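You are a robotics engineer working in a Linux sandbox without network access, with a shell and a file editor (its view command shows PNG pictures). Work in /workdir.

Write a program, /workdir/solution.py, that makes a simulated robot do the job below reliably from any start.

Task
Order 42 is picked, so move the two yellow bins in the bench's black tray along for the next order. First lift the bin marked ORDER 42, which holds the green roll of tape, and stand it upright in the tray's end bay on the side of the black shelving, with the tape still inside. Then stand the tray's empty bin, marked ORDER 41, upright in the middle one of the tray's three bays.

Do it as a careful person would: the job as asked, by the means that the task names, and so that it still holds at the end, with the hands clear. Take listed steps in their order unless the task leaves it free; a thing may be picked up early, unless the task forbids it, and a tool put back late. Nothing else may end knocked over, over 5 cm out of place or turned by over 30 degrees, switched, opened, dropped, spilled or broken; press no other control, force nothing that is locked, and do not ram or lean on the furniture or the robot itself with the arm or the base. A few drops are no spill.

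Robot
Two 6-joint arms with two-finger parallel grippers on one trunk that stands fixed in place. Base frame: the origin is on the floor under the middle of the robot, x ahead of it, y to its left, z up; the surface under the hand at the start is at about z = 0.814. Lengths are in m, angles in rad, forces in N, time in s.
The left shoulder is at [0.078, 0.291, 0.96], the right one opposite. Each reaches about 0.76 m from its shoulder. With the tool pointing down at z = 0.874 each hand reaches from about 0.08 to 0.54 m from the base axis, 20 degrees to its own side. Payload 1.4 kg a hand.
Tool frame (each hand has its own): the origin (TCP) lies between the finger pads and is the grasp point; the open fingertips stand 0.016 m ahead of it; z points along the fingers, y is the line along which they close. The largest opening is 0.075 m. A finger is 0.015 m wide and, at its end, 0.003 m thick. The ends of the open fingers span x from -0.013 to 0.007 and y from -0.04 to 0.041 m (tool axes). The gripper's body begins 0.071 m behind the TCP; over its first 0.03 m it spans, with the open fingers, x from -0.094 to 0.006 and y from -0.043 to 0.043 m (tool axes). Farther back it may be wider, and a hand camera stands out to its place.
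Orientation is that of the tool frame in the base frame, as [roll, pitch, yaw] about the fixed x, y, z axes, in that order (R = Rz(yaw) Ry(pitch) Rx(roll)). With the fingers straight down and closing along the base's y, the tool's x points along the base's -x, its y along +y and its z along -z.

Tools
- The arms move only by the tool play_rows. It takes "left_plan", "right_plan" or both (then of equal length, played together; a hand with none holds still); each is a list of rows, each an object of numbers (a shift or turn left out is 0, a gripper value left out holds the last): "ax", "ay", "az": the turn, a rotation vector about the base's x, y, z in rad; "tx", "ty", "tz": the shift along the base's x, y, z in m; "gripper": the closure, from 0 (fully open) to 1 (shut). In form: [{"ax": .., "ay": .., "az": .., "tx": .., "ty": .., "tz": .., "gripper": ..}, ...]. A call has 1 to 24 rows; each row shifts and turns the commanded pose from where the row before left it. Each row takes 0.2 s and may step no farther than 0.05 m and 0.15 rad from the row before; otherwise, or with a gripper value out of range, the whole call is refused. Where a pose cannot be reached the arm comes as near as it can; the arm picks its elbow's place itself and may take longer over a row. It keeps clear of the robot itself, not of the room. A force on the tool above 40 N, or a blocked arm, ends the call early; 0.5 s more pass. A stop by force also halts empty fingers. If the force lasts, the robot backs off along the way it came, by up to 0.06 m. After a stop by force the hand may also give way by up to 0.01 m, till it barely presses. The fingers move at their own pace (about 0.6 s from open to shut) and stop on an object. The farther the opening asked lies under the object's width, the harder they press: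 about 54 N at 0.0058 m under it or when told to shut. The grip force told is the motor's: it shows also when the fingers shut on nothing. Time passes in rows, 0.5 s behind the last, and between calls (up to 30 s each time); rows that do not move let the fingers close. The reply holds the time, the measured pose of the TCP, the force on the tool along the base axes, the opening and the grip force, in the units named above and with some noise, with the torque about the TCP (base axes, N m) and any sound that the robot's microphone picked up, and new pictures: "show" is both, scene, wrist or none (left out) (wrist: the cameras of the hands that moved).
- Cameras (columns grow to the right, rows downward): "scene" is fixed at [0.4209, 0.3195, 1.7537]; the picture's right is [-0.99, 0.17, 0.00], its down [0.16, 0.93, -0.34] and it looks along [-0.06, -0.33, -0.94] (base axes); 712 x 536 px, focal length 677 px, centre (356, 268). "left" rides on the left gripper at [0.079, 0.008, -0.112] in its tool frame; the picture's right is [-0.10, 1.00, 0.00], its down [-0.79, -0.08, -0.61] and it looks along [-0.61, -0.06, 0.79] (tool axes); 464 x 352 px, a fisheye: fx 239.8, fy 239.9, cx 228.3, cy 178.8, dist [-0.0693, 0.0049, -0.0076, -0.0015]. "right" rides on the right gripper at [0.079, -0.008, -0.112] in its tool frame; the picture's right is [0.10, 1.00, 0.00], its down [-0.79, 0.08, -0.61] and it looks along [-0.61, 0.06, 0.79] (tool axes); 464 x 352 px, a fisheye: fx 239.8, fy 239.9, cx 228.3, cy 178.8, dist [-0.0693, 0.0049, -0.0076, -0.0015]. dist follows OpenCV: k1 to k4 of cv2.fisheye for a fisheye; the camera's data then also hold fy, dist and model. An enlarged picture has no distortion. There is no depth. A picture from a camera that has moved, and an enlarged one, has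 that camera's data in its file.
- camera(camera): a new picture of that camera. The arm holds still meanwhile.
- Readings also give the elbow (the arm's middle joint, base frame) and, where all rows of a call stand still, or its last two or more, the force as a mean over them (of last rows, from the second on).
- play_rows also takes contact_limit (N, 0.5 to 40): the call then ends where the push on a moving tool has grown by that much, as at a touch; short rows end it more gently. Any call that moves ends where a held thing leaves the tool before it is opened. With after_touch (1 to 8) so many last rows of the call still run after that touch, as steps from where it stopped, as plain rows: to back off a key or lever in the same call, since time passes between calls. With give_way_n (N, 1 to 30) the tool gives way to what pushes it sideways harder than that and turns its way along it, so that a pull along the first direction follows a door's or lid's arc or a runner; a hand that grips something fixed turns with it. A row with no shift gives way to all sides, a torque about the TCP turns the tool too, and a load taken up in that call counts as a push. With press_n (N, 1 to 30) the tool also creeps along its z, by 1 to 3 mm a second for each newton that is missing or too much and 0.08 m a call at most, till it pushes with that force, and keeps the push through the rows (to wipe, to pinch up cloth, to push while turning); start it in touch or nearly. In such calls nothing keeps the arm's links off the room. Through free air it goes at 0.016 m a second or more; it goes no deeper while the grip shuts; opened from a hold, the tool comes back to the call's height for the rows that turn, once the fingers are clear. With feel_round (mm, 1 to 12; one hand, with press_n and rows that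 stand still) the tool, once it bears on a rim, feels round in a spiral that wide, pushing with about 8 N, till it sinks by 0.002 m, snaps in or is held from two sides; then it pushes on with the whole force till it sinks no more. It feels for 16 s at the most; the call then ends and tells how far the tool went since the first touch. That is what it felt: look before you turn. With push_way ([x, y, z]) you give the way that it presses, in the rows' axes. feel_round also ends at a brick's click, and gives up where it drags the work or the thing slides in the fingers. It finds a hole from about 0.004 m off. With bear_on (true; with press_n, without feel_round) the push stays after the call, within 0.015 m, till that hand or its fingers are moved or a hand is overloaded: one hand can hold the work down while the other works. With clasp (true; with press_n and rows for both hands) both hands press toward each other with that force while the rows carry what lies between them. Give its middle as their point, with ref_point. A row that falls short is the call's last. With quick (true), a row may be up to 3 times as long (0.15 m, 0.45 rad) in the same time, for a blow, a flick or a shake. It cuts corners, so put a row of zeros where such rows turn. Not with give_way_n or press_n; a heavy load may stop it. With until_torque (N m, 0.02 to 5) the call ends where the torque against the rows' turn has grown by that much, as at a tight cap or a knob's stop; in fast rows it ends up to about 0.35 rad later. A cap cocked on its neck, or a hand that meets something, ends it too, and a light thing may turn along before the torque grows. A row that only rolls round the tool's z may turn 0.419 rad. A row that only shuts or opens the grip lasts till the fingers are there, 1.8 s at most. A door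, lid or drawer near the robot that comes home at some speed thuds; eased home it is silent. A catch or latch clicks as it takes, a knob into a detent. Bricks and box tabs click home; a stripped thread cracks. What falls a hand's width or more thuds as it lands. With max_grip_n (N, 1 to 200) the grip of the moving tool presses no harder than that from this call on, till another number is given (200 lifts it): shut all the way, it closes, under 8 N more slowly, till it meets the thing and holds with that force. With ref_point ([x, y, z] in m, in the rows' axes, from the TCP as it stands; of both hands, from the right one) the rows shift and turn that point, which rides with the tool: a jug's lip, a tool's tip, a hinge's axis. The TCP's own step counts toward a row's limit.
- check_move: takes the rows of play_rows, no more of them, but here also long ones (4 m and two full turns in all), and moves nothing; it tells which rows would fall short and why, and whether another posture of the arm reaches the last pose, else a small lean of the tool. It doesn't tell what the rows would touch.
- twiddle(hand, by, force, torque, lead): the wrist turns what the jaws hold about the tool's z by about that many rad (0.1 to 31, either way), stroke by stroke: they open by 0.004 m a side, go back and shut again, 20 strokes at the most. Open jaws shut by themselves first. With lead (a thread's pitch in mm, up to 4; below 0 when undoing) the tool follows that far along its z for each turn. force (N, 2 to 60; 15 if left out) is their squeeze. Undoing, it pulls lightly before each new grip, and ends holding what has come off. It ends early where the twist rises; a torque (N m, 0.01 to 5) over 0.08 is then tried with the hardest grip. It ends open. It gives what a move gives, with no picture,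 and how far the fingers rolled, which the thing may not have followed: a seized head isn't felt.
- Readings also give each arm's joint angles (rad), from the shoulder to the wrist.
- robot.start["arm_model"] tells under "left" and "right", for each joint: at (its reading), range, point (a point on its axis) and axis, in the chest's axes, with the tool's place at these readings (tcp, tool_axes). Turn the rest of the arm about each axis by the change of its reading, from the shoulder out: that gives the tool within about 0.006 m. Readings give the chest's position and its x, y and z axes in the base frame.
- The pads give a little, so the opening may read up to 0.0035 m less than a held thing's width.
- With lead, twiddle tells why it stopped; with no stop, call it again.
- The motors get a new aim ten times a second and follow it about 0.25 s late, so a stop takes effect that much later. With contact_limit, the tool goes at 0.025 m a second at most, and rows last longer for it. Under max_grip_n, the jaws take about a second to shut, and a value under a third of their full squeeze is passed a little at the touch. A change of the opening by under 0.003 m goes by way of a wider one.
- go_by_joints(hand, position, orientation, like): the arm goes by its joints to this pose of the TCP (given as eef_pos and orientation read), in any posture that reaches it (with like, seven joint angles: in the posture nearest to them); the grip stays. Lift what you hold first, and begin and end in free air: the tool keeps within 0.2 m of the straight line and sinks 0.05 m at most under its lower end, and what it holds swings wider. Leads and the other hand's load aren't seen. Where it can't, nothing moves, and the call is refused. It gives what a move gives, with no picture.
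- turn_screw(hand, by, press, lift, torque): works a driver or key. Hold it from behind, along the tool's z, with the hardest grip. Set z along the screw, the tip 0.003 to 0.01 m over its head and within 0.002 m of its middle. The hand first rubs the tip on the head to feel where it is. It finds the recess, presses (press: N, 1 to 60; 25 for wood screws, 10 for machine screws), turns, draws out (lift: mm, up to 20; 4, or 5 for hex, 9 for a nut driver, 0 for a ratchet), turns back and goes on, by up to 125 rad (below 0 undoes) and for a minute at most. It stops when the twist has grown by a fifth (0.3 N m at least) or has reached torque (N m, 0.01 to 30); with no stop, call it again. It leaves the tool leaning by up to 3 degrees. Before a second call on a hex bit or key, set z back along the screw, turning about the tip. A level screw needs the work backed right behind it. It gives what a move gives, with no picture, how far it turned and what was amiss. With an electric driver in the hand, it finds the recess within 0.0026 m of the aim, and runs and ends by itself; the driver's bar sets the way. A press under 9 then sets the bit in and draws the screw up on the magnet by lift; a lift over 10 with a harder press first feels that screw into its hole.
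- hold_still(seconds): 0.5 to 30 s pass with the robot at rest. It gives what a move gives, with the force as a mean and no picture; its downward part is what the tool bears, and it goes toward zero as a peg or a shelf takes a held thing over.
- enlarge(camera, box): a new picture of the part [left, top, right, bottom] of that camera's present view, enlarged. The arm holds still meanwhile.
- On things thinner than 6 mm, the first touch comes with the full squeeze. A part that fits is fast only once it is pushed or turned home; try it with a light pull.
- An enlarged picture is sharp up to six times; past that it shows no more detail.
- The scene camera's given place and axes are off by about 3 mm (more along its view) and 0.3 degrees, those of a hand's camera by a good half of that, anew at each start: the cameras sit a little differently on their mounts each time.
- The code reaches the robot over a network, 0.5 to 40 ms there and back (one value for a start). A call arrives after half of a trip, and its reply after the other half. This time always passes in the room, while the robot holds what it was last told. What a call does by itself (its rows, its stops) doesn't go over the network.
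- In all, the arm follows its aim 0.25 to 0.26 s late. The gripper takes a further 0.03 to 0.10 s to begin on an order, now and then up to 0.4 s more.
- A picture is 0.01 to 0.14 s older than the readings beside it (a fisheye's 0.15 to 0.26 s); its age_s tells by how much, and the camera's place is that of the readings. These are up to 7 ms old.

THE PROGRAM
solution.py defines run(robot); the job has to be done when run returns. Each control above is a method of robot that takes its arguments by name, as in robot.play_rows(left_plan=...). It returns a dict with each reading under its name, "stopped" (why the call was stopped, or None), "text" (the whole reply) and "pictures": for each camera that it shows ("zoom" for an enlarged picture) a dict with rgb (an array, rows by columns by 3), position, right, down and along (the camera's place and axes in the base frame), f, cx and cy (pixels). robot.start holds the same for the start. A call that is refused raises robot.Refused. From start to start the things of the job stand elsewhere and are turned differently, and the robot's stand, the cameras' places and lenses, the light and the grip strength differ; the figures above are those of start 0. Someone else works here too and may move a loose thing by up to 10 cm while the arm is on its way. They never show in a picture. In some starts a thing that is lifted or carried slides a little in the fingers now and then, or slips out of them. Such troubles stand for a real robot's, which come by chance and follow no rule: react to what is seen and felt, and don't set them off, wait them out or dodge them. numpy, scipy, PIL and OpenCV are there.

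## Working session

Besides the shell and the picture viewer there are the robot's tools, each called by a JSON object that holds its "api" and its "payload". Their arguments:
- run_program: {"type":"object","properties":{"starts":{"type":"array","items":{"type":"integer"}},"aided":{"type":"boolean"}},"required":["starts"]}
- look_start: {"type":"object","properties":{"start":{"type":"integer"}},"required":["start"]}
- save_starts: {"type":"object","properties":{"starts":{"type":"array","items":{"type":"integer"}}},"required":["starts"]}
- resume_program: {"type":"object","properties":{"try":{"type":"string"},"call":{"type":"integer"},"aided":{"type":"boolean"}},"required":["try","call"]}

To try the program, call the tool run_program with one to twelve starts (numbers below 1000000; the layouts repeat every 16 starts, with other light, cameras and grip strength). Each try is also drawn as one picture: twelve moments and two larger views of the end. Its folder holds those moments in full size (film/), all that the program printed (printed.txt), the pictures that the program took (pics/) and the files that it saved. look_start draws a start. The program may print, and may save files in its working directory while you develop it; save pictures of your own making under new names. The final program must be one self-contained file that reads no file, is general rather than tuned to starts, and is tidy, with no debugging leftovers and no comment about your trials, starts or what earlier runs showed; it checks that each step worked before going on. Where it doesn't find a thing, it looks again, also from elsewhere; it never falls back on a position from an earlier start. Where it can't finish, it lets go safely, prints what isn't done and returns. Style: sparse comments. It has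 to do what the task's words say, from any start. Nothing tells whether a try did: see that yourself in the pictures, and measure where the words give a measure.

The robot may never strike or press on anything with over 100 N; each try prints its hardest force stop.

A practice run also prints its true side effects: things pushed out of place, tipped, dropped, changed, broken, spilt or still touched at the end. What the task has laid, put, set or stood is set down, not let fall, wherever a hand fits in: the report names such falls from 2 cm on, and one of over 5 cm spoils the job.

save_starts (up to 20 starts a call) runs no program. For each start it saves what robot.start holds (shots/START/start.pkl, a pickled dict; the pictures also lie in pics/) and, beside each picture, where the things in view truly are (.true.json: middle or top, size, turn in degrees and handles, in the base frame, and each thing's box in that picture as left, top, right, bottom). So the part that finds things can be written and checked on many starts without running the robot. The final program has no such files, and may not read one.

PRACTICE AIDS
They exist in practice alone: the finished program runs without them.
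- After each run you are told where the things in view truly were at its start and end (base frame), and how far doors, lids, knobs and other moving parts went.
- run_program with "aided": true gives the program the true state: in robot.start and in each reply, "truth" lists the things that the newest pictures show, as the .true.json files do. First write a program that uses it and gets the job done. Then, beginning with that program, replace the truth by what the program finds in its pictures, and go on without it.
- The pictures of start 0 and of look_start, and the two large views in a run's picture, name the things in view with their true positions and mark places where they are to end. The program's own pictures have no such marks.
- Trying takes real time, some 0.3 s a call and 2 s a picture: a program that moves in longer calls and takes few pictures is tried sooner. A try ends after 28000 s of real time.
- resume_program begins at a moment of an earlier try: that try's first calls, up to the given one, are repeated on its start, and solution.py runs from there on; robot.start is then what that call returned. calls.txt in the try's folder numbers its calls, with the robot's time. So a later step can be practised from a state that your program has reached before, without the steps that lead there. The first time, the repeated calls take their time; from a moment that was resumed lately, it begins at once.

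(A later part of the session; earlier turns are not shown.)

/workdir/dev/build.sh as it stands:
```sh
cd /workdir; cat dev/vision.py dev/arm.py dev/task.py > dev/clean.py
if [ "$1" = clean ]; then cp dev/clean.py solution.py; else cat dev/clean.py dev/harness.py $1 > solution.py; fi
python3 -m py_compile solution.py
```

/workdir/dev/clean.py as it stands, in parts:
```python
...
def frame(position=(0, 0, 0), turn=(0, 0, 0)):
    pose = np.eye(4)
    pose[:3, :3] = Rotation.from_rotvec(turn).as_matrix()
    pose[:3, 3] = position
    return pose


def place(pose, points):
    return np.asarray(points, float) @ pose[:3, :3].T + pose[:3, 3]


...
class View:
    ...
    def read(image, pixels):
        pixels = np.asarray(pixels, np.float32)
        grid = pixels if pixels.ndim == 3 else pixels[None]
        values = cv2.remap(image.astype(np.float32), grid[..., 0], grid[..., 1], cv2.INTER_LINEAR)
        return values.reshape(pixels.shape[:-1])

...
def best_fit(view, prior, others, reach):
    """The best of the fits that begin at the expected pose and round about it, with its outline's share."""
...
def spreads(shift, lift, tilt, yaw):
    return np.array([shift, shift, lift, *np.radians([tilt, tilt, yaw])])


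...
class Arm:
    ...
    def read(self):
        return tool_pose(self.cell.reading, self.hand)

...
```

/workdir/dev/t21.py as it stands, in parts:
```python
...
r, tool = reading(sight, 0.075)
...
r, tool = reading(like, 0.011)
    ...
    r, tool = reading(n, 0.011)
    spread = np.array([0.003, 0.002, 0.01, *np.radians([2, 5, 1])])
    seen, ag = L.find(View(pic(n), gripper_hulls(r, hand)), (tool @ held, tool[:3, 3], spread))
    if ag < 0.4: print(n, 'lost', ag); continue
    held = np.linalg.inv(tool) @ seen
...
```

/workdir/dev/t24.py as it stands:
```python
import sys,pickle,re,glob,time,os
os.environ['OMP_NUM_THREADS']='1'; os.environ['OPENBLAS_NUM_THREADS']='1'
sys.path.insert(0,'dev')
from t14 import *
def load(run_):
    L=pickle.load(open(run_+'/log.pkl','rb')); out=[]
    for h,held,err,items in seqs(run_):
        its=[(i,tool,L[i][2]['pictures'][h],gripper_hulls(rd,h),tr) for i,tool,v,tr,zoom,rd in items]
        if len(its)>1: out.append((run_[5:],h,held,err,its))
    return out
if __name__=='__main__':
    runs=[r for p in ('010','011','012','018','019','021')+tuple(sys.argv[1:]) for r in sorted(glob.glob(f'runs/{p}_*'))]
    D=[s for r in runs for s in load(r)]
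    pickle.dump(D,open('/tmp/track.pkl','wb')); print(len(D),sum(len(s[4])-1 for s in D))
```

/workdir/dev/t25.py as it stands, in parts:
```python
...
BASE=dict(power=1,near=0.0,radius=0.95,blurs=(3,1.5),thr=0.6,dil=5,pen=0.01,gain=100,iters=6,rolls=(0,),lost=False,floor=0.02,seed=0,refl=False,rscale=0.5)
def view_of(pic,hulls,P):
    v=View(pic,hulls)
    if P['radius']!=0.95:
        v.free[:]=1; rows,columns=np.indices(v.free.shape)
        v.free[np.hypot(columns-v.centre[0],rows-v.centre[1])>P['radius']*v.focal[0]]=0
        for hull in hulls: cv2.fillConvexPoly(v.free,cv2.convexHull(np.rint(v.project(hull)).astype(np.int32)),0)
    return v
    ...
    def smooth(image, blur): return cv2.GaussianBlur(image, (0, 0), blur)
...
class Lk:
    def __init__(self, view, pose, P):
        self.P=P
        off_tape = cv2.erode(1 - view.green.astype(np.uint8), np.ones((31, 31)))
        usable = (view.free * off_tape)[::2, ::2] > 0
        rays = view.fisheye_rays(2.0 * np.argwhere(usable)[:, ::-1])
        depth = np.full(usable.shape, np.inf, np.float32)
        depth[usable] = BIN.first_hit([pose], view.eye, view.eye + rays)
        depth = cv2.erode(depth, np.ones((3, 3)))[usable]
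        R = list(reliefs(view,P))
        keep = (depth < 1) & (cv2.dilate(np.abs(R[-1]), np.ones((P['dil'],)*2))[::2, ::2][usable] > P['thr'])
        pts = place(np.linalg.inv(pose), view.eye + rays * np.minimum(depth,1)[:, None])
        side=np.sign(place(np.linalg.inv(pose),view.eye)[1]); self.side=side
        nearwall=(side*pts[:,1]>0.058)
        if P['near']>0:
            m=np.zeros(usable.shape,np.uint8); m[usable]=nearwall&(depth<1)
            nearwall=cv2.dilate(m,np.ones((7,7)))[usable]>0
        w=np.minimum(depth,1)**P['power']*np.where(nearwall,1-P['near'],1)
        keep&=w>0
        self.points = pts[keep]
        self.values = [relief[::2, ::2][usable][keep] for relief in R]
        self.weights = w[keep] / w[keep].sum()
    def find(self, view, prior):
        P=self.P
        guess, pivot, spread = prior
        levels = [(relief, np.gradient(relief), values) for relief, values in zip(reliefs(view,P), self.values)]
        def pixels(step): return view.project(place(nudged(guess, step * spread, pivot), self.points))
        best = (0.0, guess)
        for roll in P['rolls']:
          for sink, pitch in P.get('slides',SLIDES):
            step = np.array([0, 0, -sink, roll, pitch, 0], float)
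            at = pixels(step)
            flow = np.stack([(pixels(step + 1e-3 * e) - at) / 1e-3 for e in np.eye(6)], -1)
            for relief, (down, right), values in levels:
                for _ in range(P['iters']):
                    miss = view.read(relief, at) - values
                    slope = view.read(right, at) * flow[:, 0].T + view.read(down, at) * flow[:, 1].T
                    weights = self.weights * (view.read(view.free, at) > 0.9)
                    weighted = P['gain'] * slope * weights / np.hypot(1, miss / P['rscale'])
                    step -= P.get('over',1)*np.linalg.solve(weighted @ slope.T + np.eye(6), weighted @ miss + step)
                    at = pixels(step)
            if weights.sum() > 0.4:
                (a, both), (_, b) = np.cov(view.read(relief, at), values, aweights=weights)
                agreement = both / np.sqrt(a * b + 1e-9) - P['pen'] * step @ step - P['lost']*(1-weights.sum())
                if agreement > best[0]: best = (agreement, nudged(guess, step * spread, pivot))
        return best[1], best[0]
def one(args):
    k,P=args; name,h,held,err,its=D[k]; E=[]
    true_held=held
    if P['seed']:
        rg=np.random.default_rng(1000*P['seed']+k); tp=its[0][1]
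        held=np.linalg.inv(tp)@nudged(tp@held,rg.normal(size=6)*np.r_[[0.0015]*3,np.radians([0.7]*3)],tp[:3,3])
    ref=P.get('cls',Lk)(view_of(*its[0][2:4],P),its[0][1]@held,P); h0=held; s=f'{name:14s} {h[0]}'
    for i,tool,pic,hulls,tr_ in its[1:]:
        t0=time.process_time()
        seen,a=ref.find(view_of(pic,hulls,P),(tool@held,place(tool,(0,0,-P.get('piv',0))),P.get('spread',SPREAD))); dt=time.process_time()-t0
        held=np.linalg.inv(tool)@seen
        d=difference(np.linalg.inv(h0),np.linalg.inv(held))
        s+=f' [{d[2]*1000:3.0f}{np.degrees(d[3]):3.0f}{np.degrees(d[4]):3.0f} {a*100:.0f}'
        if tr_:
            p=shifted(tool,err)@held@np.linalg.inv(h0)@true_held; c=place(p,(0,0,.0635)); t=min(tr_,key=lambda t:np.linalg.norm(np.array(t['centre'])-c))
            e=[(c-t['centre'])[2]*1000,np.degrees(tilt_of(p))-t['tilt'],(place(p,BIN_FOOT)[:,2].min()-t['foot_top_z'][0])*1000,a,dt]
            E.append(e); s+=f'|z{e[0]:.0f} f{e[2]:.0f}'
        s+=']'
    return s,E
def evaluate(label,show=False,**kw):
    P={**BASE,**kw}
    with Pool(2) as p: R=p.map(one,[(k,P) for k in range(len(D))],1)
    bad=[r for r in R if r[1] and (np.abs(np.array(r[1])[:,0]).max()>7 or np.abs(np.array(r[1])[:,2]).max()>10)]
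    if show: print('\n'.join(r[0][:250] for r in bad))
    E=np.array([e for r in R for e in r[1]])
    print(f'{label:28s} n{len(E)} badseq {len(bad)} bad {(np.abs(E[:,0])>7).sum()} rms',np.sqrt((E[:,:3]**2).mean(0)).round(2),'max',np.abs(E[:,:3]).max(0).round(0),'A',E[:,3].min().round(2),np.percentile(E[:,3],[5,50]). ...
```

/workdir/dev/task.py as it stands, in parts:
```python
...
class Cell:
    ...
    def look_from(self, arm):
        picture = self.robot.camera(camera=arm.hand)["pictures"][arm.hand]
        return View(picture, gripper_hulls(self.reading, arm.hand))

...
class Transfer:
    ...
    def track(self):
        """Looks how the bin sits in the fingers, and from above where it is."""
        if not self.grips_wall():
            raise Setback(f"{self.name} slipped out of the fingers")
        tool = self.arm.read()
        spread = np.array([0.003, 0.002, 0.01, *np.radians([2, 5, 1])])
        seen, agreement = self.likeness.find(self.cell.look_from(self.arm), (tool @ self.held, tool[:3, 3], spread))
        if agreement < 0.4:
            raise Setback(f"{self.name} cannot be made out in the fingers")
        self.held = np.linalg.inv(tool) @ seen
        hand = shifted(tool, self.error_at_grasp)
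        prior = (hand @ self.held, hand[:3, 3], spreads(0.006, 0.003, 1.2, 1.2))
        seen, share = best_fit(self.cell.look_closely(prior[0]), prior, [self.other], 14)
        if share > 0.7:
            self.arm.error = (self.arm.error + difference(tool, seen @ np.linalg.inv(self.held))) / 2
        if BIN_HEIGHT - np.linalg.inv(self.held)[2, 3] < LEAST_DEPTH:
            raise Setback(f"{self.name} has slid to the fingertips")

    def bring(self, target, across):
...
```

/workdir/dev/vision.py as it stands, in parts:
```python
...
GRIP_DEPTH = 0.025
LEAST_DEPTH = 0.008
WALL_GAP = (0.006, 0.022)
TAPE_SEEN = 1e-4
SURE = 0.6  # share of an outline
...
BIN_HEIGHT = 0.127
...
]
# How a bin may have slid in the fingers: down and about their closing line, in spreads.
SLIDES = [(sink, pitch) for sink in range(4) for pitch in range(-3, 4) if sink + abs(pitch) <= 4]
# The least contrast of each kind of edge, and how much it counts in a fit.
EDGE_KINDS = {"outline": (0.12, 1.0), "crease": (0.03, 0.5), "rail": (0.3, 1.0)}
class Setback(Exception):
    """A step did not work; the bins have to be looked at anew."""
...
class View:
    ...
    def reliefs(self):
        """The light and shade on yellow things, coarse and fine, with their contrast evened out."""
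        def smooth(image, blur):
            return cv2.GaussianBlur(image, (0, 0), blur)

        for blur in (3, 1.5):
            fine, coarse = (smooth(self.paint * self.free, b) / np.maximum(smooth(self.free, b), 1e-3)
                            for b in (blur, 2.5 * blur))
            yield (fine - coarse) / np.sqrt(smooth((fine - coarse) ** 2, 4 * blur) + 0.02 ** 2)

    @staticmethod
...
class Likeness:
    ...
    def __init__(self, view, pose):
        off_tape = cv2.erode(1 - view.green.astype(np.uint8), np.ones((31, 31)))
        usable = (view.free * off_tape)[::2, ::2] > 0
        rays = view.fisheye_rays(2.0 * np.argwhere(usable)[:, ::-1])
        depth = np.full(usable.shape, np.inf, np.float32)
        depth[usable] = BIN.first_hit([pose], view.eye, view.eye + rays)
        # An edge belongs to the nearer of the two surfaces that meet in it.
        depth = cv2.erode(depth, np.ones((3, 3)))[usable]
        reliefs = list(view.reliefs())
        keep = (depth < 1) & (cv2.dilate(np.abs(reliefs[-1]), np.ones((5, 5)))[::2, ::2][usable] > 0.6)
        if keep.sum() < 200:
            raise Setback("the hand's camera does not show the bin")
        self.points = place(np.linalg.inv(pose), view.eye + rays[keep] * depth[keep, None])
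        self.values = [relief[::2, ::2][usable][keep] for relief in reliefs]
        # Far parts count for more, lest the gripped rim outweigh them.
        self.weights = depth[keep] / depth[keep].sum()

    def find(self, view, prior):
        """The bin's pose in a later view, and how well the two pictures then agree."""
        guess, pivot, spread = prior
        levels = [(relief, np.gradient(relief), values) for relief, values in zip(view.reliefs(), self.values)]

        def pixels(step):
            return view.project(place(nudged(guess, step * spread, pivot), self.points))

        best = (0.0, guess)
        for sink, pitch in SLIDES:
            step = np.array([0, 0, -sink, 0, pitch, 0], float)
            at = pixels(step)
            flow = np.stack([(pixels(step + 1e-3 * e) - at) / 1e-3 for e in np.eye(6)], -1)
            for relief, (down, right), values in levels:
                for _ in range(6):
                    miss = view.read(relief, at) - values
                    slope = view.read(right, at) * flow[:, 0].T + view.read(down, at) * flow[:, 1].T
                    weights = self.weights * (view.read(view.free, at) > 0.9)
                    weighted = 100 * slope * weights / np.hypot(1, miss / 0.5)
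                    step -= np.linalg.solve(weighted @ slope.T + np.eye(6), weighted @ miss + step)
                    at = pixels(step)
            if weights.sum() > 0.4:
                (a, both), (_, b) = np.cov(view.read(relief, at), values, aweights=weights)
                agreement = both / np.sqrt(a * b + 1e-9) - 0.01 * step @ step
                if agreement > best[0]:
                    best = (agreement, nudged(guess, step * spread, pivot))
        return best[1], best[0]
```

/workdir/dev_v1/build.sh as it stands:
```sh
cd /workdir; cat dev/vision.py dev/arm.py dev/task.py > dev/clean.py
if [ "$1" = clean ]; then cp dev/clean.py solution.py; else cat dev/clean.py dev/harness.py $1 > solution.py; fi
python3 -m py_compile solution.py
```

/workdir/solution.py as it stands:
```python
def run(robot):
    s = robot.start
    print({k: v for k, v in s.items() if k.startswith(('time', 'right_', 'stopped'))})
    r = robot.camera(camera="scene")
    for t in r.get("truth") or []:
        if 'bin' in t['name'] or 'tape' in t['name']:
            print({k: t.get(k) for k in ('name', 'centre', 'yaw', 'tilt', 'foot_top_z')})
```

```bash
cd /workdir && cat > /tmp/e.py <<'EOF'
import sys; sys.path.insert(0,'dev')
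from t25 import *
evaluate('old seed1',fix=False,seed=1)
evaluate('power2 piv',True,power=2,piv=0.02,pen=0.015)
evaluate('power2 piv seed1',True,power=2,piv=0.02,pen=0.015,seed=1)
evaluate('near .7 piv seed1',True,near=0.7,piv=0.02,pen=0.015,seed=1)
evaluate('near 1 piv seed1',True,near=1,piv=0.02,pen=0.015,seed=1)
evaluate('near 1 power0 piv seed1',True,near=1,power=0,piv=0.02,pen=0.015,seed=1)
evaluate('near .7 piv dil7 seed1',True,near=0.7,piv=0.02,pen=0.015,dil=9,seed=1)
EOF
time python3 /tmp/e.py
```

```text
old seed1                    n403 badseq 5 bad 28 rms [4.33 1.41 5.89] max [25.  7. 39.] A 0.45 [0.61 0.81] t 0.26
011_start18    l [  0 -3 -0 84|z1 f1] [  0 -3 -0 88|z0 f1] [ -0 -3 -0 86|z1 f1] [ -0 -3 -0 86|z1 f1] [ 16 -4 -2 69|z10 f11] [ 26 -2  0 80|z3 f3]
019_start2413  l [ 13  1  7 57|z-11 f-3] [ 15  1  9 72|z-12 f-9] [ 15  1  9 71|z-13 f-10] [ 15  1  9 69|z-13 f-9] [ 16  1  9 71|z-13 f-8] [ 16  1  9 71|z-12 f-8] [ 16  1  9 70|z-12 f-8] [ 15  1  9 71|z-12 f-7] [ 16  1  8 71|z-13 f-7]
power2 piv                   n403 badseq 2 bad 10 rms [2.45 1.06 2.74] max [13.  5. 11.] A 0.47 [0.59 0.82] t 0.28
011_start18    l [  0 -2 -0 74|z1 f2] [  0 -2 -0 81|z1 f2] [  0 -2 -0 81|z1 f1] [  0 -2 -0 78|z1 f1] [ 16 -3 -2 59|z10 f11] [ 27 -1  0 70|z2 f3]
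019_start2403  r [ 18 -1  3 59|z-11 f-12] [ 24 -1  4 74|z-16 f-26] [ 27 -1  5 76|z-19 f-32] [ 29 -1  5 75|z-21 f-36] [ 30 -1  6 74|z-23 f-36] [ 31 -1  6 74|z-24 f-37]
019_start2413  l [  2 -1  7 57|z-1 f6] [ 12  1  9 70|z-9 f-6] [ 14  1  9 72|z-11 f-9] [ 14  1  9 71|z-12 f-9] [ 15  1  9 72|z-12 f-8] [ 15  1  9 72|z-12 f-8] [ 15  1  9 71|z-11 f-8] [ 15  1  9 72|z-12 f-7] [ 16  1  8 72|z-12 f-6]
019_start2414  l [ 13  1  3 71|z-9 f-11] [ 13  1  3 78|z-9 f-15] [ 13  1  3 79|z-9 f-16] [ 13  1  3 77|z-8 f-16] [ 14  1  3 74|z-8 f-17]
021_start3201  r [ 13 -1  2 73|z-12 f-12] [ 14 -1  3 82|z-14 f-18] [ 14 -1  3 83|z-14 f-18] [ 15 -1  2 79|z-14 f-18] [ 15 -1  3 75|z-14 f-22] [ 15 -1  2 76|z-15 f-10]
power2 piv seed1             n403 badseq 5 bad 26 rms [3.84 1.29 5.39] max [24.  7. 37.] A 0.43 [0.63 0.81] t 0.3
011_start18    l [  1 -2 -0 77|z1 f1] [  1 -2 -0 83|z1 f2] [  0 -2 -0 84|z1 f1] [  0 -2 -0 83|z1 f1] [ 16 -3 -2 62|z10 f12] [ 27 -1  0 72|z2 f3]
018_start1615  r [ -0  2  0 67|z2 f3] [ -0  2  0 72|z1 f2] [ -1  2  0 77|z1 f2] [  4  2  1 73|z-3 f-5] [  0  2  4 66|z-3 f-3] [  5  1  5 62|z-7 f-10] [  5  1  5 64|z-8 f-10]
019_start2403  r [ 18 -1  3 58|z-11 f-12] [ 24 -1  4 73|z-16 f-25] [ 27 -1  5 74|z-19 f-32] [ 29 -1  5 73|z-22 f-36] [ 30 -2  6 73|z-23 f-36] [ 31 -2  6 73|z-24 f-37]
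019_start2413  l [  2 -1  7 61|z-1 f7] [  2 -1  7 71|z-2 f3] [  2 -1  7 68|z-3 f-1] [ 12  1  9 66|z-11 f-6] [ 14  1  8 71|z-12 f-7] [ 15  1  8 71|z-12 f-7] [ 16  1  8 71|z-12 f-7] [ 15  1  9 72|z-12 f-6] [ 16  2  8 72|z-12 f-5]
near .7 piv seed1            n403 badseq 4 bad 15 rms [3.34 1.29 4.77] max [24.  7. 37.] A 0.39 [0.66 0.83] t 0.3
019_start2403  r [ 18 -1  3 60|z-11 f-12] [ 24 -1  4 74|z-16 f-26] [ 27 -1  5 75|z-19 f-32] [ 29 -1  5 75|z-21 f-36] [ 29 -1  6 75|z-22 f-35] [ 30 -1  6 75|z-24 f-37]
near 1 piv seed1             n403 badseq 1 bad 6 rms [2.87 1.17 4.53] max [24.  7. 37.] A 0.49 [0.7  0.85] t 0.21
011_start23    l [  2 -1 -0 82|z1 f6] [  2 -1 -0 83|z1 f4] [  2 -2 -0 90|z3 f7] [  1 -2 -0 90|z2 f7] [  1 -2 -1 88|z3 f10] [  1 -2 -1 87|z4 f10]
018_start1615  r [ -0  2  0 67|z2 f4] [  0  2  0 71|z1 f2] [ -1  2  0 77|z1 f1] [  5  1  1 72|z-3 f-7] [  3  1  5 65|z-4 f-7] [  6  1  5 61|z-8 f-11] [  5  1  5 61|z-8 f-10]
019_start2403  r [ 18 -1  3 59|z-11 f-13] [ 24 -1  4 73|z-16 f-25] [ 27 -1  5 73|z-19 f-32] [ 29 -1  5 73|z-21 f-36] [ 29 -1  6 73|z-22 f-35] [ 30 -1  6 73|z-24 f-37]
near 1 power0 piv seed1      n403 badseq 3 bad 8 rms [2.93 1.21 4.62] max [24.  7. 37.] A 0.48 [0.68 0.85] t 0.22
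018_start1615  r [ -1  2 -0 64|z2 f4] [ -0  2  0 69|z2 f2] [ -1  2  0 74|z1 f2] [  4  2  1 70|z-3 f-5] [  2  2  5 63|z-4 f-6] [  6  1  5 61|z-8 f-11] [  5  1  5 62|z-8 f-10]
019_start2403  r [ 16 -0  3 54|z-10 f-10] [ 23 -1  4 70|z-15 f-24] [ 27 -1  5 72|z-19 f-31] [ 28 -1  5 71|z-21 f-35] [ 29 -1  6 70|z-22 f-36] [ 30 -2  6 71|z-24 f-37]
019_start2413  l [  3 -1  6 58|z-2 f7] [  2 -1  7 70|z-2 f4] [  2 -1  7 66|z-2 f-1] [ 12  1  8 63|z-10 f-5] [ 15  1  8 69|z-12 f-7] [ 15  1  8 69|z-12 f-7] [ 16  1  8 69|z-12 f-7] [ 16  1  8 70|z-12 f-6] [ 16  2  8 69|z-12 f-6]
near .7 piv dil7 seed1       n403 badseq 3 bad 14 rms [3.21 1.27 4.61] max [24.  7. 37.] A 0.41 [0.63 0.81] t 0.34
real	6m43.289s
user	13m3.069s
sys	0m12.061s
```

```bash
cd /workdir && python3 - <<'EOF'
s=open('dev/t25.py').read()
s=s.replace("    ref=P.get('cls',Lk)","""    if P.get('refit'):
        tp=its[0][1]; b=tp@held; side=np.sign(place(np.linalg.inv(b),tp[:3,3])[1])
        other=b@frame((0,-side*(0.168 if h=='right' else 0.34),0))
        seen,sh=best_fit(view_of(*its[0][2:4],P),(b,tp[:3,3],spreads(0.003,0.003,1.2,1.2)),[other],14)
        held=np.linalg.inv(tp)@seen
        if P['refit']==2: true_held=held
    ref=P.get('cls',Lk)""")
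s=s.replace("cv2.erode(depth, np.ones((3, 3)))","cv2.erode(depth, np.ones((P.get('er',3),)*2))").replace("cv2.dilate(m,np.ones((7,7)))","cv2.dilate(m,np.ones((P.get('nd',7),)*2))")
s=s.replace("pts = place(np.linalg.inv(pose), view.eye + rays * np.minimum(depth,1)[:, None])","pts = place(np.linalg.inv(pose), view.eye + rays * np.minimum(depth,1)[:, None])")
open('dev/t25.py','w').write(s)
EOF
cat > /tmp/e.py <<'EOF'
import sys; sys.path.insert(0,'dev')
from t25 import *
K=dict(near=1,piv=0.02,pen=0.015,seed=1)
evaluate('nd15',True,nd=15,**K)
evaluate('nd15 er7',True,nd=15,er=7,**K)
evaluate('refit',True,refit=1,**K)
evaluate('refit2',True,refit=2,**K)
evaluate('refit nd15 er5',True,refit=1,nd=15,er=5,**K)
EOF
time python3 /tmp/e.py
```

```text
011_start18    l [  1 -2 -0 93|z1 f1] [  1 -2 -0 95|z0 f2] [  1 -2 -0 93|z1 f0] [  1 -2 -0 92|z0 f-0] [ 16 -3 -2 78|z11 f12] [ 27 -1  0 86|z2 f3]
nd15                         n403 badseq 1 bad 1 rms [1.59 0.98 2.55] max [11.  3. 12.] A 0.6 [0.72 0.88] t 0.19
011_start18    l [  1 -2 -0 93|z1 f1] [  1 -2 -0 95|z0 f2] [  1 -2 -0 91|z1 f0] [  1 -2 -0 93|z0 f-0] [ 16 -3 -2 78|z11 f12] [ 26 -1  0 86|z3 f3]
011_start23    l [  2 -1 -0 78|z1 f6] [  2 -1 -0 80|z1 f4] [  2 -1 -0 88|z3 f7] [  1 -2 -0 87|z2 f7] [  1 -2 -1 85|z3 f10] [  1 -2 -1 83|z4 f10]
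011_start29    r [  1  2  0 78|z1 f3] [  7  1  2 77|z-6 f-11] [  8  1  2 78|z-5 f-10] [  8  1  2 76|z-6 f-10]
018_start1615  r [ -0  2  0 65|z2 f4] [  1  2  0 64|z1 f1] [  9  0  2 70|z-7 f-12] [  8  1  2 74|z-6 f-10] [  2  2  5 60|z-4 f-6] [ -3  3  3 60|z-1 f-2] [ -3  3  3 64|z-1 f-1]
019_start2411  r [  6  2  2 67|z-3 f-5] [  7  2  2 82|z-6 f-7] [  7  2  2 83|z-6 f-9] [  6  2  2 81|z-6 f-10] [  6  2  2 82|z-7 f-11]
nd15 er7                     n403 badseq 5 bad 2 rms [1.86 1.04 3.01] max [11.  3. 12.] A 0.58 [0.7  0.85] t 0.22
011_start18    l [  1 -2 -0 93|z1 f1] [  1 -2 -0 95|z0 f2] [  1 -2 -0 91|z1 f0] [  1 -2 -0 92|z0 f0] [ 16 -3 -2 76|z11 f12] [ 26 -1  0 86|z3 f3]
018_start1615  r [ -0  2  0 67|z2 f4] [ -0  2  0 72|z2 f2] [ -1  2  0 78|z1 f2] [  5  1  1 73|z-3 f-7] [  1  2  4 67|z-3 f-4] [  5  1  5 63|z-7 f-10] [  7  1  5 65|z-9 f-12]
refit                        n403 badseq 2 bad 3 rms [1.7  0.97 2.67] max [11.  3. 12.] A 0.59 [0.73 0.88] t 0.2
011_start18    l [  1 -2 -0 93|z0 f1] [  1 -2 -0 95|z-0 f1] [  1 -2 -0 91|z-0 f-1] [  1 -2 -0 92|z-0 f-1] [ 16 -3 -2 76|z10 f11] [ 26 -1  0 86|z2 f2]
011_start21    r [  1  1  0 77|z9 f10] [  0  1  0 86|z8 f7] [ -0  1  0 81|z8 f8] [ -0  1  0 86|z7 f8]
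018_start1615  r [ -0  2  0 67|z3 f3] [ -0  2  0 72|z3 f4] [ -1  2  0 78|z3 f3] [  5  1  1 73|z-2 f-3] [  1  2  4 67|z-2 f-1] [  5  1  5 63|z-6 f-7] [  7  1  5 65|z-8 f-8]
refit2                       n403 badseq 3 bad 6 rms [1.92 0.89 2.73] max [10.  3. 11.] A 0.59 [0.73 0.88] t 0.2
011_start18    l [  1 -2 -0 92|z1 f1] [  1 -2 -0 93|z0 f2] [  1 -2 -0 91|z1 f-0] [  1 -2 -0 93|z0 f-0] [ 16 -3 -2 78|z11 f12] [ 26 -1  0 86|z3 f4]
012_start43    r [  1  1  0 79|z2 f4] [ 10  0  3 78|z-5 f-12] [ 12 -0  3 81|z-8 f-14] [ 11  0  3 79|z-7 f-12] [ 10  0  3 80|z-8 f-12] [ 10  1  3 81|z-8 f-12]
refit nd15 er5               n403 badseq 2 bad 5 rms [1.8  1.01 2.94] max [11.  3. 14.] A 0.59 [0.74 0.87] t 0.2
real	4m59.097s
user	9m42.451s
sys	0m9.319s
```

```bash
cd /workdir && python3 - <<'EOF'
s=open('dev/t25.py').read()
s=s.replace("        w=np.minimum(depth,1)**P['power']","        if 'half' in P: nearwall=side*pts[:,1]>P['half']\n        w=np.minimum(depth,1)**P['power']")
open('dev/t25.py','w').write(s)
EOF
cat > /tmp/e.py <<'EOF'
import sys; sys.path.insert(0,'dev')
from t25 import *
K=dict(near=1,piv=0.02,pen=0.015)
evaluate('half0 s1',True,half=0,seed=1,**K)
evaluate('half0 p0 s1',True,half=0,power=0,seed=1,**K)
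evaluate('half0 p0 s2',True,half=0,power=0,seed=2,**K)
evaluate('half0 p0 s0',True,half=0,power=0,seed=0,**K)
evaluate('half0 p0 er1 s2',True,half=0,power=0,er=1,seed=2,**K)
evaluate('half0 p1 s2',True,half=0,power=1,seed=2,**K)
evaluate('nd15 s2',True,nd=15,seed=2,**K)
EOF
time python3 /tmp/e.py
```

```text
011_start18    l [  1 -2 -0 95|z1 f1] [  0 -2 -0 97|z0 f2] [  0 -2 -0 96|z1 f1] [  0 -2 -0 95|z0 f1] [ 16 -3 -2 79|z10 f12] [ 27 -1  0 87|z2 f2]
half0 s1                     n403 badseq 1 bad 1 rms [1.59 0.96 2.55] max [10.  4. 12.] A 0.61 [0.76 0.89] t 0.19
018_start1615  r [ -1  2 -0 61|z2 f4] [ -1  2  0 65|z2 f2] [ -2  2  0 73|z2 f2] [  5  1  1 68|z-3 f-7] [  3  1  5 64|z-4 f-6] [  7  1  5 60|z-9 f-12] [  7  1  4 60|z-9 f-11]
half0 p0 s1                  n403 badseq 1 bad 2 rms [1.63 0.96 2.62] max [ 9.  4. 12.] A 0.6 [0.75 0.89] t 0.19
011_start28    l [  0 -2 -0 96|z1 f2] [ -0 -2 -0 97|z0 f0] [ -0 -2  0 97|z-0 f-0] [ -1 -2  0 95|z-0 f-1] [ 16 -3 -3 82|z10 f3] [ 15 -3 -3 87|z10 f13] [ 15 -3 -3 86|z10 f15]
018_start1615  r [ -1  2 -0 64|z2 f4] [ -1  2  0 68|z2 f3] [ -1  2  0 74|z1 f2] [  6  1  1 69|z-4 f-8] [  3  1  5 64|z-5 f-6] [  7  1  5 61|z-9 f-12] [  7  1  4 62|z-10 f-11]
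019_start2411  r [  1  2  0 78|z1 f3] [  1  3  0 88|z-1 f0] [  6  2  2 86|z-5 f-9] [  7  2  2 83|z-7 f-12] [  6  2  2 84|z-7 f-11]
half0 p0 s2                  n403 badseq 3 bad 6 rms [1.93 0.99 2.93] max [10.  4. 15.] A 0.48 [0.74 0.89] t 0.18
011_start18    l [  1 -2 -0 93|z1 f1] [  0 -2  0 95|z0 f2] [  0 -2 -0 91|z1 f1] [  0 -2 -0 94|z0 f1] [ 15 -3 -2 74|z11 f12] [ 27 -1  0 86|z2 f3]
half0 p0 s0                  n403 badseq 1 bad 1 rms [1.59 0.95 2.52] max [11.  4. 12.] A 0.53 [0.76 0.89] t 0.19
011_start18    l [  1 -2 -0 95|z1 f1] [  0 -2  0 97|z1 f2] [  0 -2 -0 96|z1 f1] [  0 -2 -0 95|z0 f0] [ 15 -4 -2 78|z11 f13] [ 28 -1  0 87|z1 f1]
011_start21    l [ -0 -1  0 92|z0 f2] [ -0 -1 -0 94|z0 f0] [ 22  0 -4 52|z7 f5] [ 34  5 -1 52]
011_start28    l [  0 -2  0 96|z1 f2] [ -0 -2 -0 97|z-0 f-0] [ -0 -2 -0 97|z-0 f0] [ -1 -2  0 94|z-0 f-1] [ 16 -3 -3 83|z10 f3] [ 15 -3 -3 89|z10 f13] [ 15 -3 -3 88|z10 f15]
018_start1615  r [ -1  2 -0 65|z2 f4] [ -3  2 -0 70|z4 f4] [ -2  2  0 76|z2 f2] [  4  2  1 71|z-2 f-5] [  1  1  4 67|z-3 f-4] [  6  1  5 65|z-8 f-11] [  7  1  5 67|z-9 f-11]
019_start2411  r [  0  2  0 79|z1 f3] [  0  3  0 91|z-0 f1] [  6  2  2 85|z-5 f-8] [  7  2  2 82|z-7 f-11] [  3  3  1 84|z-4 f-5]
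half0 p0 er1 s2              n403 badseq 5 bad 7 rms [1.98 0.99 2.91] max [11.  4. 15.] A 0.52 [0.72 0.9 ] t 0.2
011_start28    l [  0 -2  0 96|z1 f2] [ -0 -2 -0 97|z0 f0] [ -0 -2  0 97|z-0 f0] [ -1 -2  0 94|z-0 f-1] [ 16 -3 -3 82|z9 f2] [ 15 -3 -3 87|z10 f13] [ 15 -3 -3 86|z10 f15]
012_start43    r [  1  1  0 78|z2 f4] [ 10  0  3 80|z-5 f-12] [ 11 -0  3 82|z-7 f-13] [ 10  0  3 82|z-7 f-11] [ 10  1  3 82|z-8 f-11] [ 10  1  3 83|z-8 f-12]
019_start2411  r [  1  3  0 78|z1 f2] [  1  3  0 91|z-0 f1] [  6  2  2 88|z-5 f-8] [  7  2  2 86|z-6 f-11] [  6  2  2 87|z-7 f-10]
half0 p1 s2                  n403 badseq 3 bad 6 rms [1.98 1.01 3.1 ] max [10.  4. 15.] A 0.52 [0.75 0.89] t 0.2
011_start28    l [ -0 -2  0 92|z1 f2] [ -0 -2 -0 94|z0 f0] [ -0 -2 -0 94|z-0 f0] [ -1 -2 -0 89|z-0 f-0] [ 16 -3 -3 80|z9 f2] [ 16 -3 -3 85|z10 f13] [ 16 -3 -3 83|z10 f15]
nd15 s2                      n403 badseq 1 bad 3 rms [1.73 0.99 2.64] max [10.  4. 15.] A 0.5 [0.73 0.88] t 0.19
real	4m44.545s
user	9m10.149s
sys	0m12.151s
```

```bash
cd /workdir && cat > /tmp/e.py <<'EOF'
import sys; sys.path.insert(0,'dev')
from t25 import *
for seed in (2,3,4):
    K=dict(near=1,piv=0.02,seed=seed)
    evaluate(f'half0 pen.01 s{seed}',half=0,pen=0.01,**K)
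    evaluate(f'half.02 pen.01 s{seed}',half=0.02,pen=0.01,**K)
    evaluate(f'nd15 pen.01 s{seed}',nd=15,pen=0.01,**K)
    evaluate(f'half0 fine s{seed}',half=0,pen=0.01,blurs=(3,1.1),**K)
EOF
time timeout 570 python3 /tmp/e.py
```

```text
half0 pen.01 s2              n403 badseq 3 bad 4 rms [1.82 1.   2.94] max [ 9.  4. 14.] A 0.59 [0.76 0.89] t 0.18
half.02 pen.01 s2            n403 badseq 2 bad 6 rms [1.85 0.98 2.94] max [10.  4. 14.] A 0.53 [0.74 0.87] t 0.18
nd15 pen.01 s2               n403 badseq 1 bad 1 rms [1.58 0.99 2.45] max [9. 4. 9.] A 0.54 [0.74 0.89] t 0.2
half0 fine s2                n403 badseq 3 bad 4 rms [1.83 0.98 2.93] max [10.  4. 13.] A 0.57 [0.74 0.89] t 0.16
half0 pen.01 s3              n403 badseq 2 bad 2 rms [1.74 0.97 2.79] max [11.  4. 13.] A 0.62 [0.74 0.89] t 0.18
half.02 pen.01 s3            n403 badseq 3 bad 3 rms [1.75 0.97 2.8 ] max [11.  3. 12.] A 0.59 [0.73 0.88] t 0.18
nd15 pen.01 s3               n403 badseq 3 bad 2 rms [1.74 1.01 2.83] max [11.  3. 13.] A 0.58 [0.73 0.89] t 0.21
half0 fine s3                n403 badseq 2 bad 2 rms [1.69 0.95 2.76] max [11.  4. 13.] A 0.61 [0.74 0.89] t 0.17
half0 pen.01 s4              n403 badseq 1 bad 2 rms [1.59 0.95 2.58] max [ 9.  4. 10.] A 0.6 [0.77 0.9 ] t 0.2
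half.02 pen.01 s4            n403 badseq 1 bad 2 rms [1.6  0.96 2.59] max [ 9.  4. 11.] A 0.52 [0.74 0.88] t 0.21
nd15 pen.01 s4               n403 badseq 2 bad 3 rms [1.62 0.98 2.59] max [ 9.  3. 11.] A 0.54 [0.72 0.88] t 0.21
half0 fine s4                n403 badseq 1 bad 0 rms [1.56 0.94 2.57] max [ 6.  4. 11.] A 0.58 [0.76 0.89] t 0.18
real	8m7.228s
user	15m37.839s
sys	0m21.124s
```

```bash
cd /workdir && python3 - <<'EOF'
s=open('dev/vision.py').read()
s=s.replace('''        for blur in (3, 1.5):
            fine, coarse = (smooth(self.paint * self.free, b) / np.maximum(smooth(self.free, b), 1e-3)
                            for b in (blur, 2.5 * blur))
            yield (fine - coarse) / np.sqrt(smooth((fine - coarse) ** 2, 4 * blur) + 0.02 ** 2)
''','''        for blur in (3, 1.2):
            fine, coarse = (smooth(self.paint * self.free, b) / np.maximum(smooth(self.free, b), 1e-3)
                            for b in (blur, 2.5 * blur))
            relief = (fine - coarse) * self.free
            yield relief / np.sqrt(smooth(relief ** 2, 4 * blur) + 0.02 ** 2)
''')
old=s[s.index('        # An edge belongs to the nearer'):s.index('    def find(self, view, prior):')]
new='''        # An edge belongs to the nearer of the two surfaces that meet in it.
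        depth = np.minimum(cv2.erode(depth, np.ones((3, 3)))[usable], 1)
        points = place(np.linalg.inv(pose), view.eye + rays * depth[:, None])
        reliefs = list(view.reliefs())
        marked = cv2.dilate(np.abs(reliefs[-1]), np.ones((5, 5)))[::2, ::2][usable] > 0.6
        # The gripped wall is seen edge-on and changes its looks, so only the other half of the bin counts.
        keep = marked & (depth < 1) & (points[:, 1] * place(np.linalg.inv(pose), view.eye)[1] < 0)
        if keep.sum() < 200:
            raise Setback("the hand's camera does not show the bin")
        self.points = points[keep]
        self.values = [relief[::2, ::2][usable][keep] for relief in reliefs]

'''
s=s.replace(old,new)
s=s.replace("weights = self.weights * (view.read(view.free, at) > 0.9)","weights = (view.read(view.free, at) > 0.9) / len(at)")
open('dev/vision.py','w').write(s)
t=open('dev/task.py').read()
t=t.replace('''        spread = np.array([0.003, 0.002, 0.01, *np.radians([2, 5, 1])])
        seen, agreement = self.likeness.find(self.cell.look_from(self.arm), (tool @ self.held, tool[:3, 3], spread))
''','''        pinch, spread = place(tool, (0, 0, -0.02)), np.array([0.003, 0.002, 0.01, *np.radians([2, 5, 1])])
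        seen, agreement = self.likeness.find(self.cell.look_from(self.arm), (tool @ self.held, pinch, spread))
''')
open('dev/task.py','w').write(t)
EOF
sh dev/build.sh && python3 dev/t24.py 013 && cat > /tmp/e.py <<'EOF'
import sys; sys.path.insert(0,'dev')
from t25 import *
class Cur(Likeness):
    def __init__(s,v,p,P): super().__init__(v,p); N.append(len(s.points))
N=[]
for seed in (0,1,2,3): evaluate(f'current s{seed}',True,cls=Cur,piv=0.02,seed=seed)
for k,d in enumerate(D):
    if any(not it[4] for it in d[4][1:]): print(one((k,{**BASE,'cls':Cur,'piv':0.02}))[0])
    else: Cur(view_of(*d[4][0][2:4],BASE),d[4][0][1]@d[2],BASE)
print(min(N),np.median(N))
EOF
time python3 /tmp/e.py; sed -i 's/(tool @ held, tool\[:3, 3\], spread)/(tool @ held, place(tool, (0, 0, -0.02)), spread)/' dev/t21.py; python3 dev/t21.py runs/020_start3201 runs/021_start3201 right 26 27 28 35 39 45 52 55 58;  python3 dev/t21.py runs/020_start3201 runs/021_start3201 right 70 71 72 79 85 91 94 98 101 104 108
```

```text
112 529
011_start18    l [  1 -2 -0 94|z1 f1] [  0 -2  0 95|z1 f2] [  0 -2 -0 91|z1 f1] [  0 -2 -0 94|z0 f1] [ 15 -3 -2 71|z11 f12] [ 27 -1  0 88|z2 f3]
019_start2411  r [  0  3  0 79|z2 f3] [ -0  3  0 89|z0 f1] [  6  2  1 80|z-5 f-8] [  7  2  2 79|z-7 f-11] [  6  2  1 79|z-7 f-10]
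current s0                   n523 badseq 2 bad 2 rms [1.59 0.97 2.54] max [11.  4. 12.] A 0.61 [0.75 0.89] t 0.17
010_start4     r [ 15 -1  1 56|z-12 f-8] [ 15 -0  1 62|z-11 f-12] [ 13  1  1 64|z-12 f-12]
current s1                   n523 badseq 1 bad 3 rms [1.7  0.98 2.54] max [12.  4. 12.] A 0.56 [0.74 0.88] t 0.17
011_start28    l [ -0 -2 -0 96|z1 f2] [ -0 -2 -0 97|z0 f0] [ -0 -2  0 97|z-0 f-0] [ -1 -2  0 95|z-0 f-1] [ 16 -3 -3 83|z10 f3] [ 30 -0 -1 88|z-1 f1] [ 30 -0 -1 91|z-2 f0]
012_start43    r [  1  2  0 76|z2 f4] [ 11  0  3 73|z-5 f-12] [ 11  0  3 74|z-7 f-13] [ 10  1  3 73|z-7 f-11] [ 10  1  3 74|z-7 f-11] [ 10  1  3 74|z-8 f-12]
019_start2411  r [  0  3  0 79|z1 f3] [  8  2  2 83|z-6 f-9] [  7  2  2 84|z-6 f-10] [  7  2  2 81|z-7 f-12] [  7  2  2 81|z-7 f-12]
current s2                   n523 badseq 3 bad 5 rms [1.74 1.01 2.83] max [10.  4. 13.] A 0.55 [0.74 0.88] t 0.17
011_start18    l [  1 -2 -0 95|z1 f1] [  0 -2 -0 96|z1 f2] [  0 -2 -0 91|z1 f1] [  0 -2 -0 95|z0 f1] [ 15 -3 -2 73|z11 f12] [ 27 -1  0 89|z2 f2]
019_start2400  r [ 15 -1  1 60|z-10 f-8] [ 15 -0  1 63|z-11 f-12] [ 14  0  1 62|z-11 f-13] [ 14  0  1 60|z-12 f-14] [ 14  1  1 62|z-11 f-14]
019_start2411  r [  8  2  2 67|z-4 f-6] [  8  2  2 80|z-6 f-10] [  7  2  2 80|z-6 f-11] [  7  2  2 78|z-7 f-12] [  8  2  2 78|z-8 f-13]
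current s3                   n523 badseq 3 bad 7 rms [1.94 1.   2.91] max [12.  3. 14.] A 0.6 [0.73 0.89] t 0.17
011_start21    l [ -0 -1  0 92|z0 f2] [  0 -1 -0 94|z0 f0] [ 34  3 -2 61|z-2 f-3] [ 34  3 -0 37]
019_start2407  l [  0 -2 -0 94|z0 f2] [  0 -2 -0 96|z1 f2] [  7 -0  1 92|z1 f0] [  7 -0  1 94|z1 f2] [  7 -0  1 90|z2 f3] [ 38  0 -0 29]
013_start55    l [  0 -2  0 93|z1 f4] [  1 -3  0 92|z1 f1] [  0 -3  0 92|z2 f1] [  1 -3  0 90|z2 f4] [  0 -3 -0 93|z3 f4] [ 19 -4 -3 19]
013_start61    l [  0 -2  0 92|z0 f1] [ -0 -2 -0 92|z1 f2] [ -0 -3  0 87|z0 f1] [ 15 -4-10 14]
013_start61    l [  0 -2  0 86|z2 f5] [ 15-10  0 69]
013_start62    l [  0 -3  0 93|z1 f2] [  0 -3  0 94|z2 f1] [ -0 -3  1 89|z2 f1] [  0 -3  0 85|z2 f1] [ 12 -4  3 21]
1316 1785.5
start [23 7 0 | -0.0 -0.0 -0.2] other [44 173 -0 | 0.0 -0.0 0.2]
err [-1 6 1 | 2.9 -2.8 -0.7] 0.9738562091503268
39 tool [15 -60 100 | -1.3 -20.1 0.8] bin [23 7 0 | -0.0 -0.0 -0.2] foot [0. 0. 0. 0.] grasp [-9 -61 101 | 1.4 -22.9 -0.2] err [-1 6 1 | 2.9 -2.8 -0.7]
45 L0.90 s0.98 tool [3 -61 133 | -1.7 -20.0 1.1] bin [11 3 32 | -1.8 0.1 -0.1] foot [34. 30. 34. 30.] grasp [-9 -60 102 | 2.3 -23.0 -0.1] err [-0 7 2 | 2.5 -3.0 -0.5]
52 L0.86 s0.13 tool [-4 -61 123 | -5.6 -14.7 1.5] bin [-1 -5 18 | -5.7 3.4 -0.5] foot [32. 19. 19.  6.] grasp [-8 -60 101 | 2.3 -21.1 0.1] err [-0 7 2 | 2.5 -3.0 -0.5]
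55 L0.87 s0.86 tool [3 -57 156 | -2.6 -19.6 0.8] bin [12 4 55 | -2.9 -1.3 -0.7] foot [55. 49. 60. 53.] grasp [-8 -60 101 | 2.5 -21.0 0.1] err [-2 6 2 | 2.2 -2.6 -0.4]
58 L0.88 s0.85 tool [-0 -60 133 | -4.4 -16.2 1.6] bin [6 1 30 | -4.6 1.5 0.0] foot [38. 28. 33. 22.] grasp [-7 -60 101 | 2.5 -20.8 0.2] err [3 10 2 | 2.4 -3.1 -0.1]
start [-30 -15 -0 | 0.0 -0.0 -0.3] other [44 173 0 | -0.0 0.0 0.3]
err [-0 8 2 | 3.3 -2.8 -0.6] 0.9047619047619048
85 tool [-37 -85 98 | -1.9 -19.0 0.9] bin [-30 -15 -0 | 0.0 -0.0 -0.3] foot [-0. -0.  0.  0.] grasp [-8 -62 100 | 1.3 -21.8 -0.1] err [-0 8 2 | 3.3 -2.8 -0.6]
91 L0.78 s1.00 tool [-23 -86 126 | -2.5 -18.3 1.4] bin [-16 -23 24 | -3.2 0.7 0.2] foot [29. 21. 26. 19.] grasp [-7 -60 101 | 3.4 -21.9 -0.3] err [0 9 2 | 2.9 -2.9 -0.4]
94 L0.91 s0.98 tool [-24 -82 132 | 0.5 -19.3 0.9] bin [-15 -13 33 | -0.4 -0.4 0.3] foot [33. 32. 34. 33.] grasp [-7 -60 101 | 3.4 -21.8 -0.3] err [1 9 2 | 2.7 -2.9 -0.3]
98 L0.93 s0.94 tool [-19 -123 132 | 1.2 -18.9 -0.1] bin [-10 -54 35 | -0.1 -0.3 -0.4] foot [34. 34. 36. 35.] grasp [-7 -60 100 | 3.7 -21.8 -0.4] err [1 9 3 | 2.5 -3.2 -0.3]
101 L0.92 s0.91 tool [-16 -161 129 | 1.9 -18.6 0.2] bin [-7 -93 32 | -0.1 -0.2 0.1] foot [32. 32. 33. 32.] grasp [-6 -60 100 | 3.9 -21.8 -0.4] err [2 9 3 | 2.0 -3.4 -0.3]
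104 L0.90 s0.95 tool [-12 -198 129 | 2.1 -18.6 0.1] bin [-3 -130 32 | -0.3 -0.1 0.1] foot [32. 32. 33. 32.] grasp [-7 -60 100 | 3.8 -21.8 -0.5] err [3 9 3 | 1.6 -3.4 -0.2]
108 L0.90 s0.98 tool [-8 -237 129 | 2.6 -18.5 -0.1] bin [2 -170 32 | -0.2 -0.1 -0.0] foot [32. 32. 32. 32.] grasp [-7 -60 100 | 3.9 -21.7 -0.5] err [3 8 3 | 1.2 -3.3 -0.2]
real	3m22.811s
user	6m21.935s
sys	0m9.818s
```

```bash
cd /workdir && python3 - <<'EOF'
s=open('dev/vision.py').read()
s=s.replace('''# How a bin may have slid in the fingers: down and about their closing line, in spreads.
SLIDES = [(sink, pitch) for sink in range(4) for pitch in range(-3, 4) if sink + abs(pitch) <= 4]
''','''# How a bin may have sunk, rolled and pitched in the fingers, in spreads.
SLIDES = [(0, 0, -sink, roll, pitch, 0) for sink in range(4) for roll in (-1, 0, 1) for pitch in range(-3, 4)
          if sink + abs(roll) + abs(pitch) <= 4]
''')
s=s.replace('''        for sink, pitch in SLIDES:
            step = np.array([0, 0, -sink, 0, pitch, 0], float)
''','''        for step in np.array(SLIDES, float):
''')
open('dev/vision.py','w').write(s)
EOF
sh dev/build.sh; sed -i 's/for seed in (0,1,2,3)/for seed in (1,2,3)/' /tmp/e.py; time python3 /tmp/e.py
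```

```text
018_start1615  r [ -1  2 -0 63|z3 f4] [ -9  3 -1 68|z8 f7] [ -5  3 -0 73|z4 f5] [ -5  3 -0 69|z5 f6] [ -4  2  3 63|z0 f2] [ -7  3  3 67|z2 f3] [ -9  3  2 62|z4 f2]
current s1                   n523 badseq 1 bad 1 rms [1.5  0.96 2.42] max [ 8.  4. 10.] A 0.6 [0.74 0.88] t 0.36
011_start28    l [ -0 -2 -0 96|z1 f2] [ -0 -2 -0 97|z0 f0] [ -0 -2  0 97|z-0 f0] [ -1 -2  0 95|z-0 f-1] [ 16 -3 -3 83|z10 f3] [ 30 -0 -1 88|z-1 f1] [ 30 -0 -1 92|z-2 f0]
current s2                   n523 badseq 1 bad 1 rms [1.51 0.97 2.38] max [10.  4.  9.] A 0.55 [0.74 0.88] t 0.35
011_start18    l [  0 -2 -0 95|z1 f1] [  0 -2 -0 96|z1 f2] [  0 -2 -0 91|z1 f1] [  0 -2 -0 95|z0 f1] [ 15 -3 -2 73|z11 f12] [ 27 -1  0 89|z2 f2]
019_start2411  r [  8  2  2 67|z-4 f-6] [  8  2  2 80|z-6 f-10] [  7  2  2 80|z-6 f-11] [  7  2  2 78|z-7 f-12] [  8  2  3 78|z-8 f-13]
current s3                   n523 badseq 2 bad 2 rms [1.62 0.98 2.65] max [11.  3. 13.] A 0.6 [0.74 0.89] t 0.35
011_start21    l [ -0 -1  0 92|z0 f2] [  0 -1 -0 94|z0 f0] [ 34  3 -2 61|z-2 f-3] [ 34  6 -2 76]
019_start2407  l [  0 -2 -0 94|z0 f2] [  0 -2 -0 96|z1 f2] [  7 -0  1 92|z1 f0] [  7 -0  1 94|z1 f2] [  7 -0  1 90|z2 f3] [ 19 -7  1 63]
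013_start55    l [  0 -3  0 93|z1 f4] [  1 -3  0 92|z1 f1] [  0 -3  0 92|z2 f1] [  1 -3  0 90|z2 f4] [  0 -3 -0 93|z3 f4] [ 31 -7 -2 69]
013_start61    l [  0 -2  0 92|z0 f1] [ -0 -2 -0 92|z1 f2] [ -0 -3  0 87|z0 f1] [ 15 -4-10 14]
013_start61    l [  0 -2  0 86|z2 f5] [ 15-10  0 69]
013_start62    l [  0 -3  0 93|z1 f2] [  0 -3  0 94|z2 f1] [ -0 -3  1 89|z2 f1] [  0 -3  0 85|z2 f1] [ 26 -8 -2 65]
1316 1785.5
real	5m3.650s
user	9m40.436s
sys	0m6.627s
```

```bash
cd /workdir && python3 - <<'EOF'
t=open('dev/task.py').read()
t=t.replace('''        if BIN_HEIGHT - np.linalg.inv(self.held)[2, 3] < LEAST_DEPTH:
            raise Setback(f"{self.name} has slid to the fingertips")
''','''        if BIN_HEIGHT - np.linalg.inv(self.held)[2, 3] < LEAST_DEPTH or self.held[1, 1] < np.cos(MOST_SAG):
            raise Setback(f"{self.name} has slid to the fingertips")
''')
open('dev/task.py','w').write(t)
s=open('dev/vision.py').read()
s=s.replace("LEAST_DEPTH = 0.008\n","LEAST_DEPTH = 0.008\nMOST_SAG = np.radians(6.5)\n")
open('dev/vision.py','w').write(s)
EOF
sh dev/build.sh; cat dev/drop.py
```

```text
# ===== practice: deliberate drops =====
_rng = None; _count = {}; _at = {}
_bring = Transfer.bring
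def _b(tr, target, across):
    global _rng
    if _rng is None: _rng = np.random.default_rng(int(abs(tr.cell.scene.eye.sum()) * 1e6))
    n = _count[tr.name] = _count.get(tr.name, -1) + 1
    at = _at.setdefault(tr.name, _rng.integers(1, 5))
    if n == at:
        tool = target @ np.linalg.inv(tr.held); share = _rng.uniform(0.1, 0.9)
        tr.arm.step(difference(tr.arm.pose(), tool) * share, SLOW)
        tr.arm.grip(0.7)
        if _rng.random() < 0.5: tr.arm.step(np.array([0, 0, 0.012, 0, 0, 0]), SLOW)
        tr.arm.grip(1.0)
        print(f'DROP {tr.name} leg {n} share {share:.2f} gap {tr.arm.gap()*1000:.1f}')
    return _bring(tr, target, across)
Transfer.bring = _b
```

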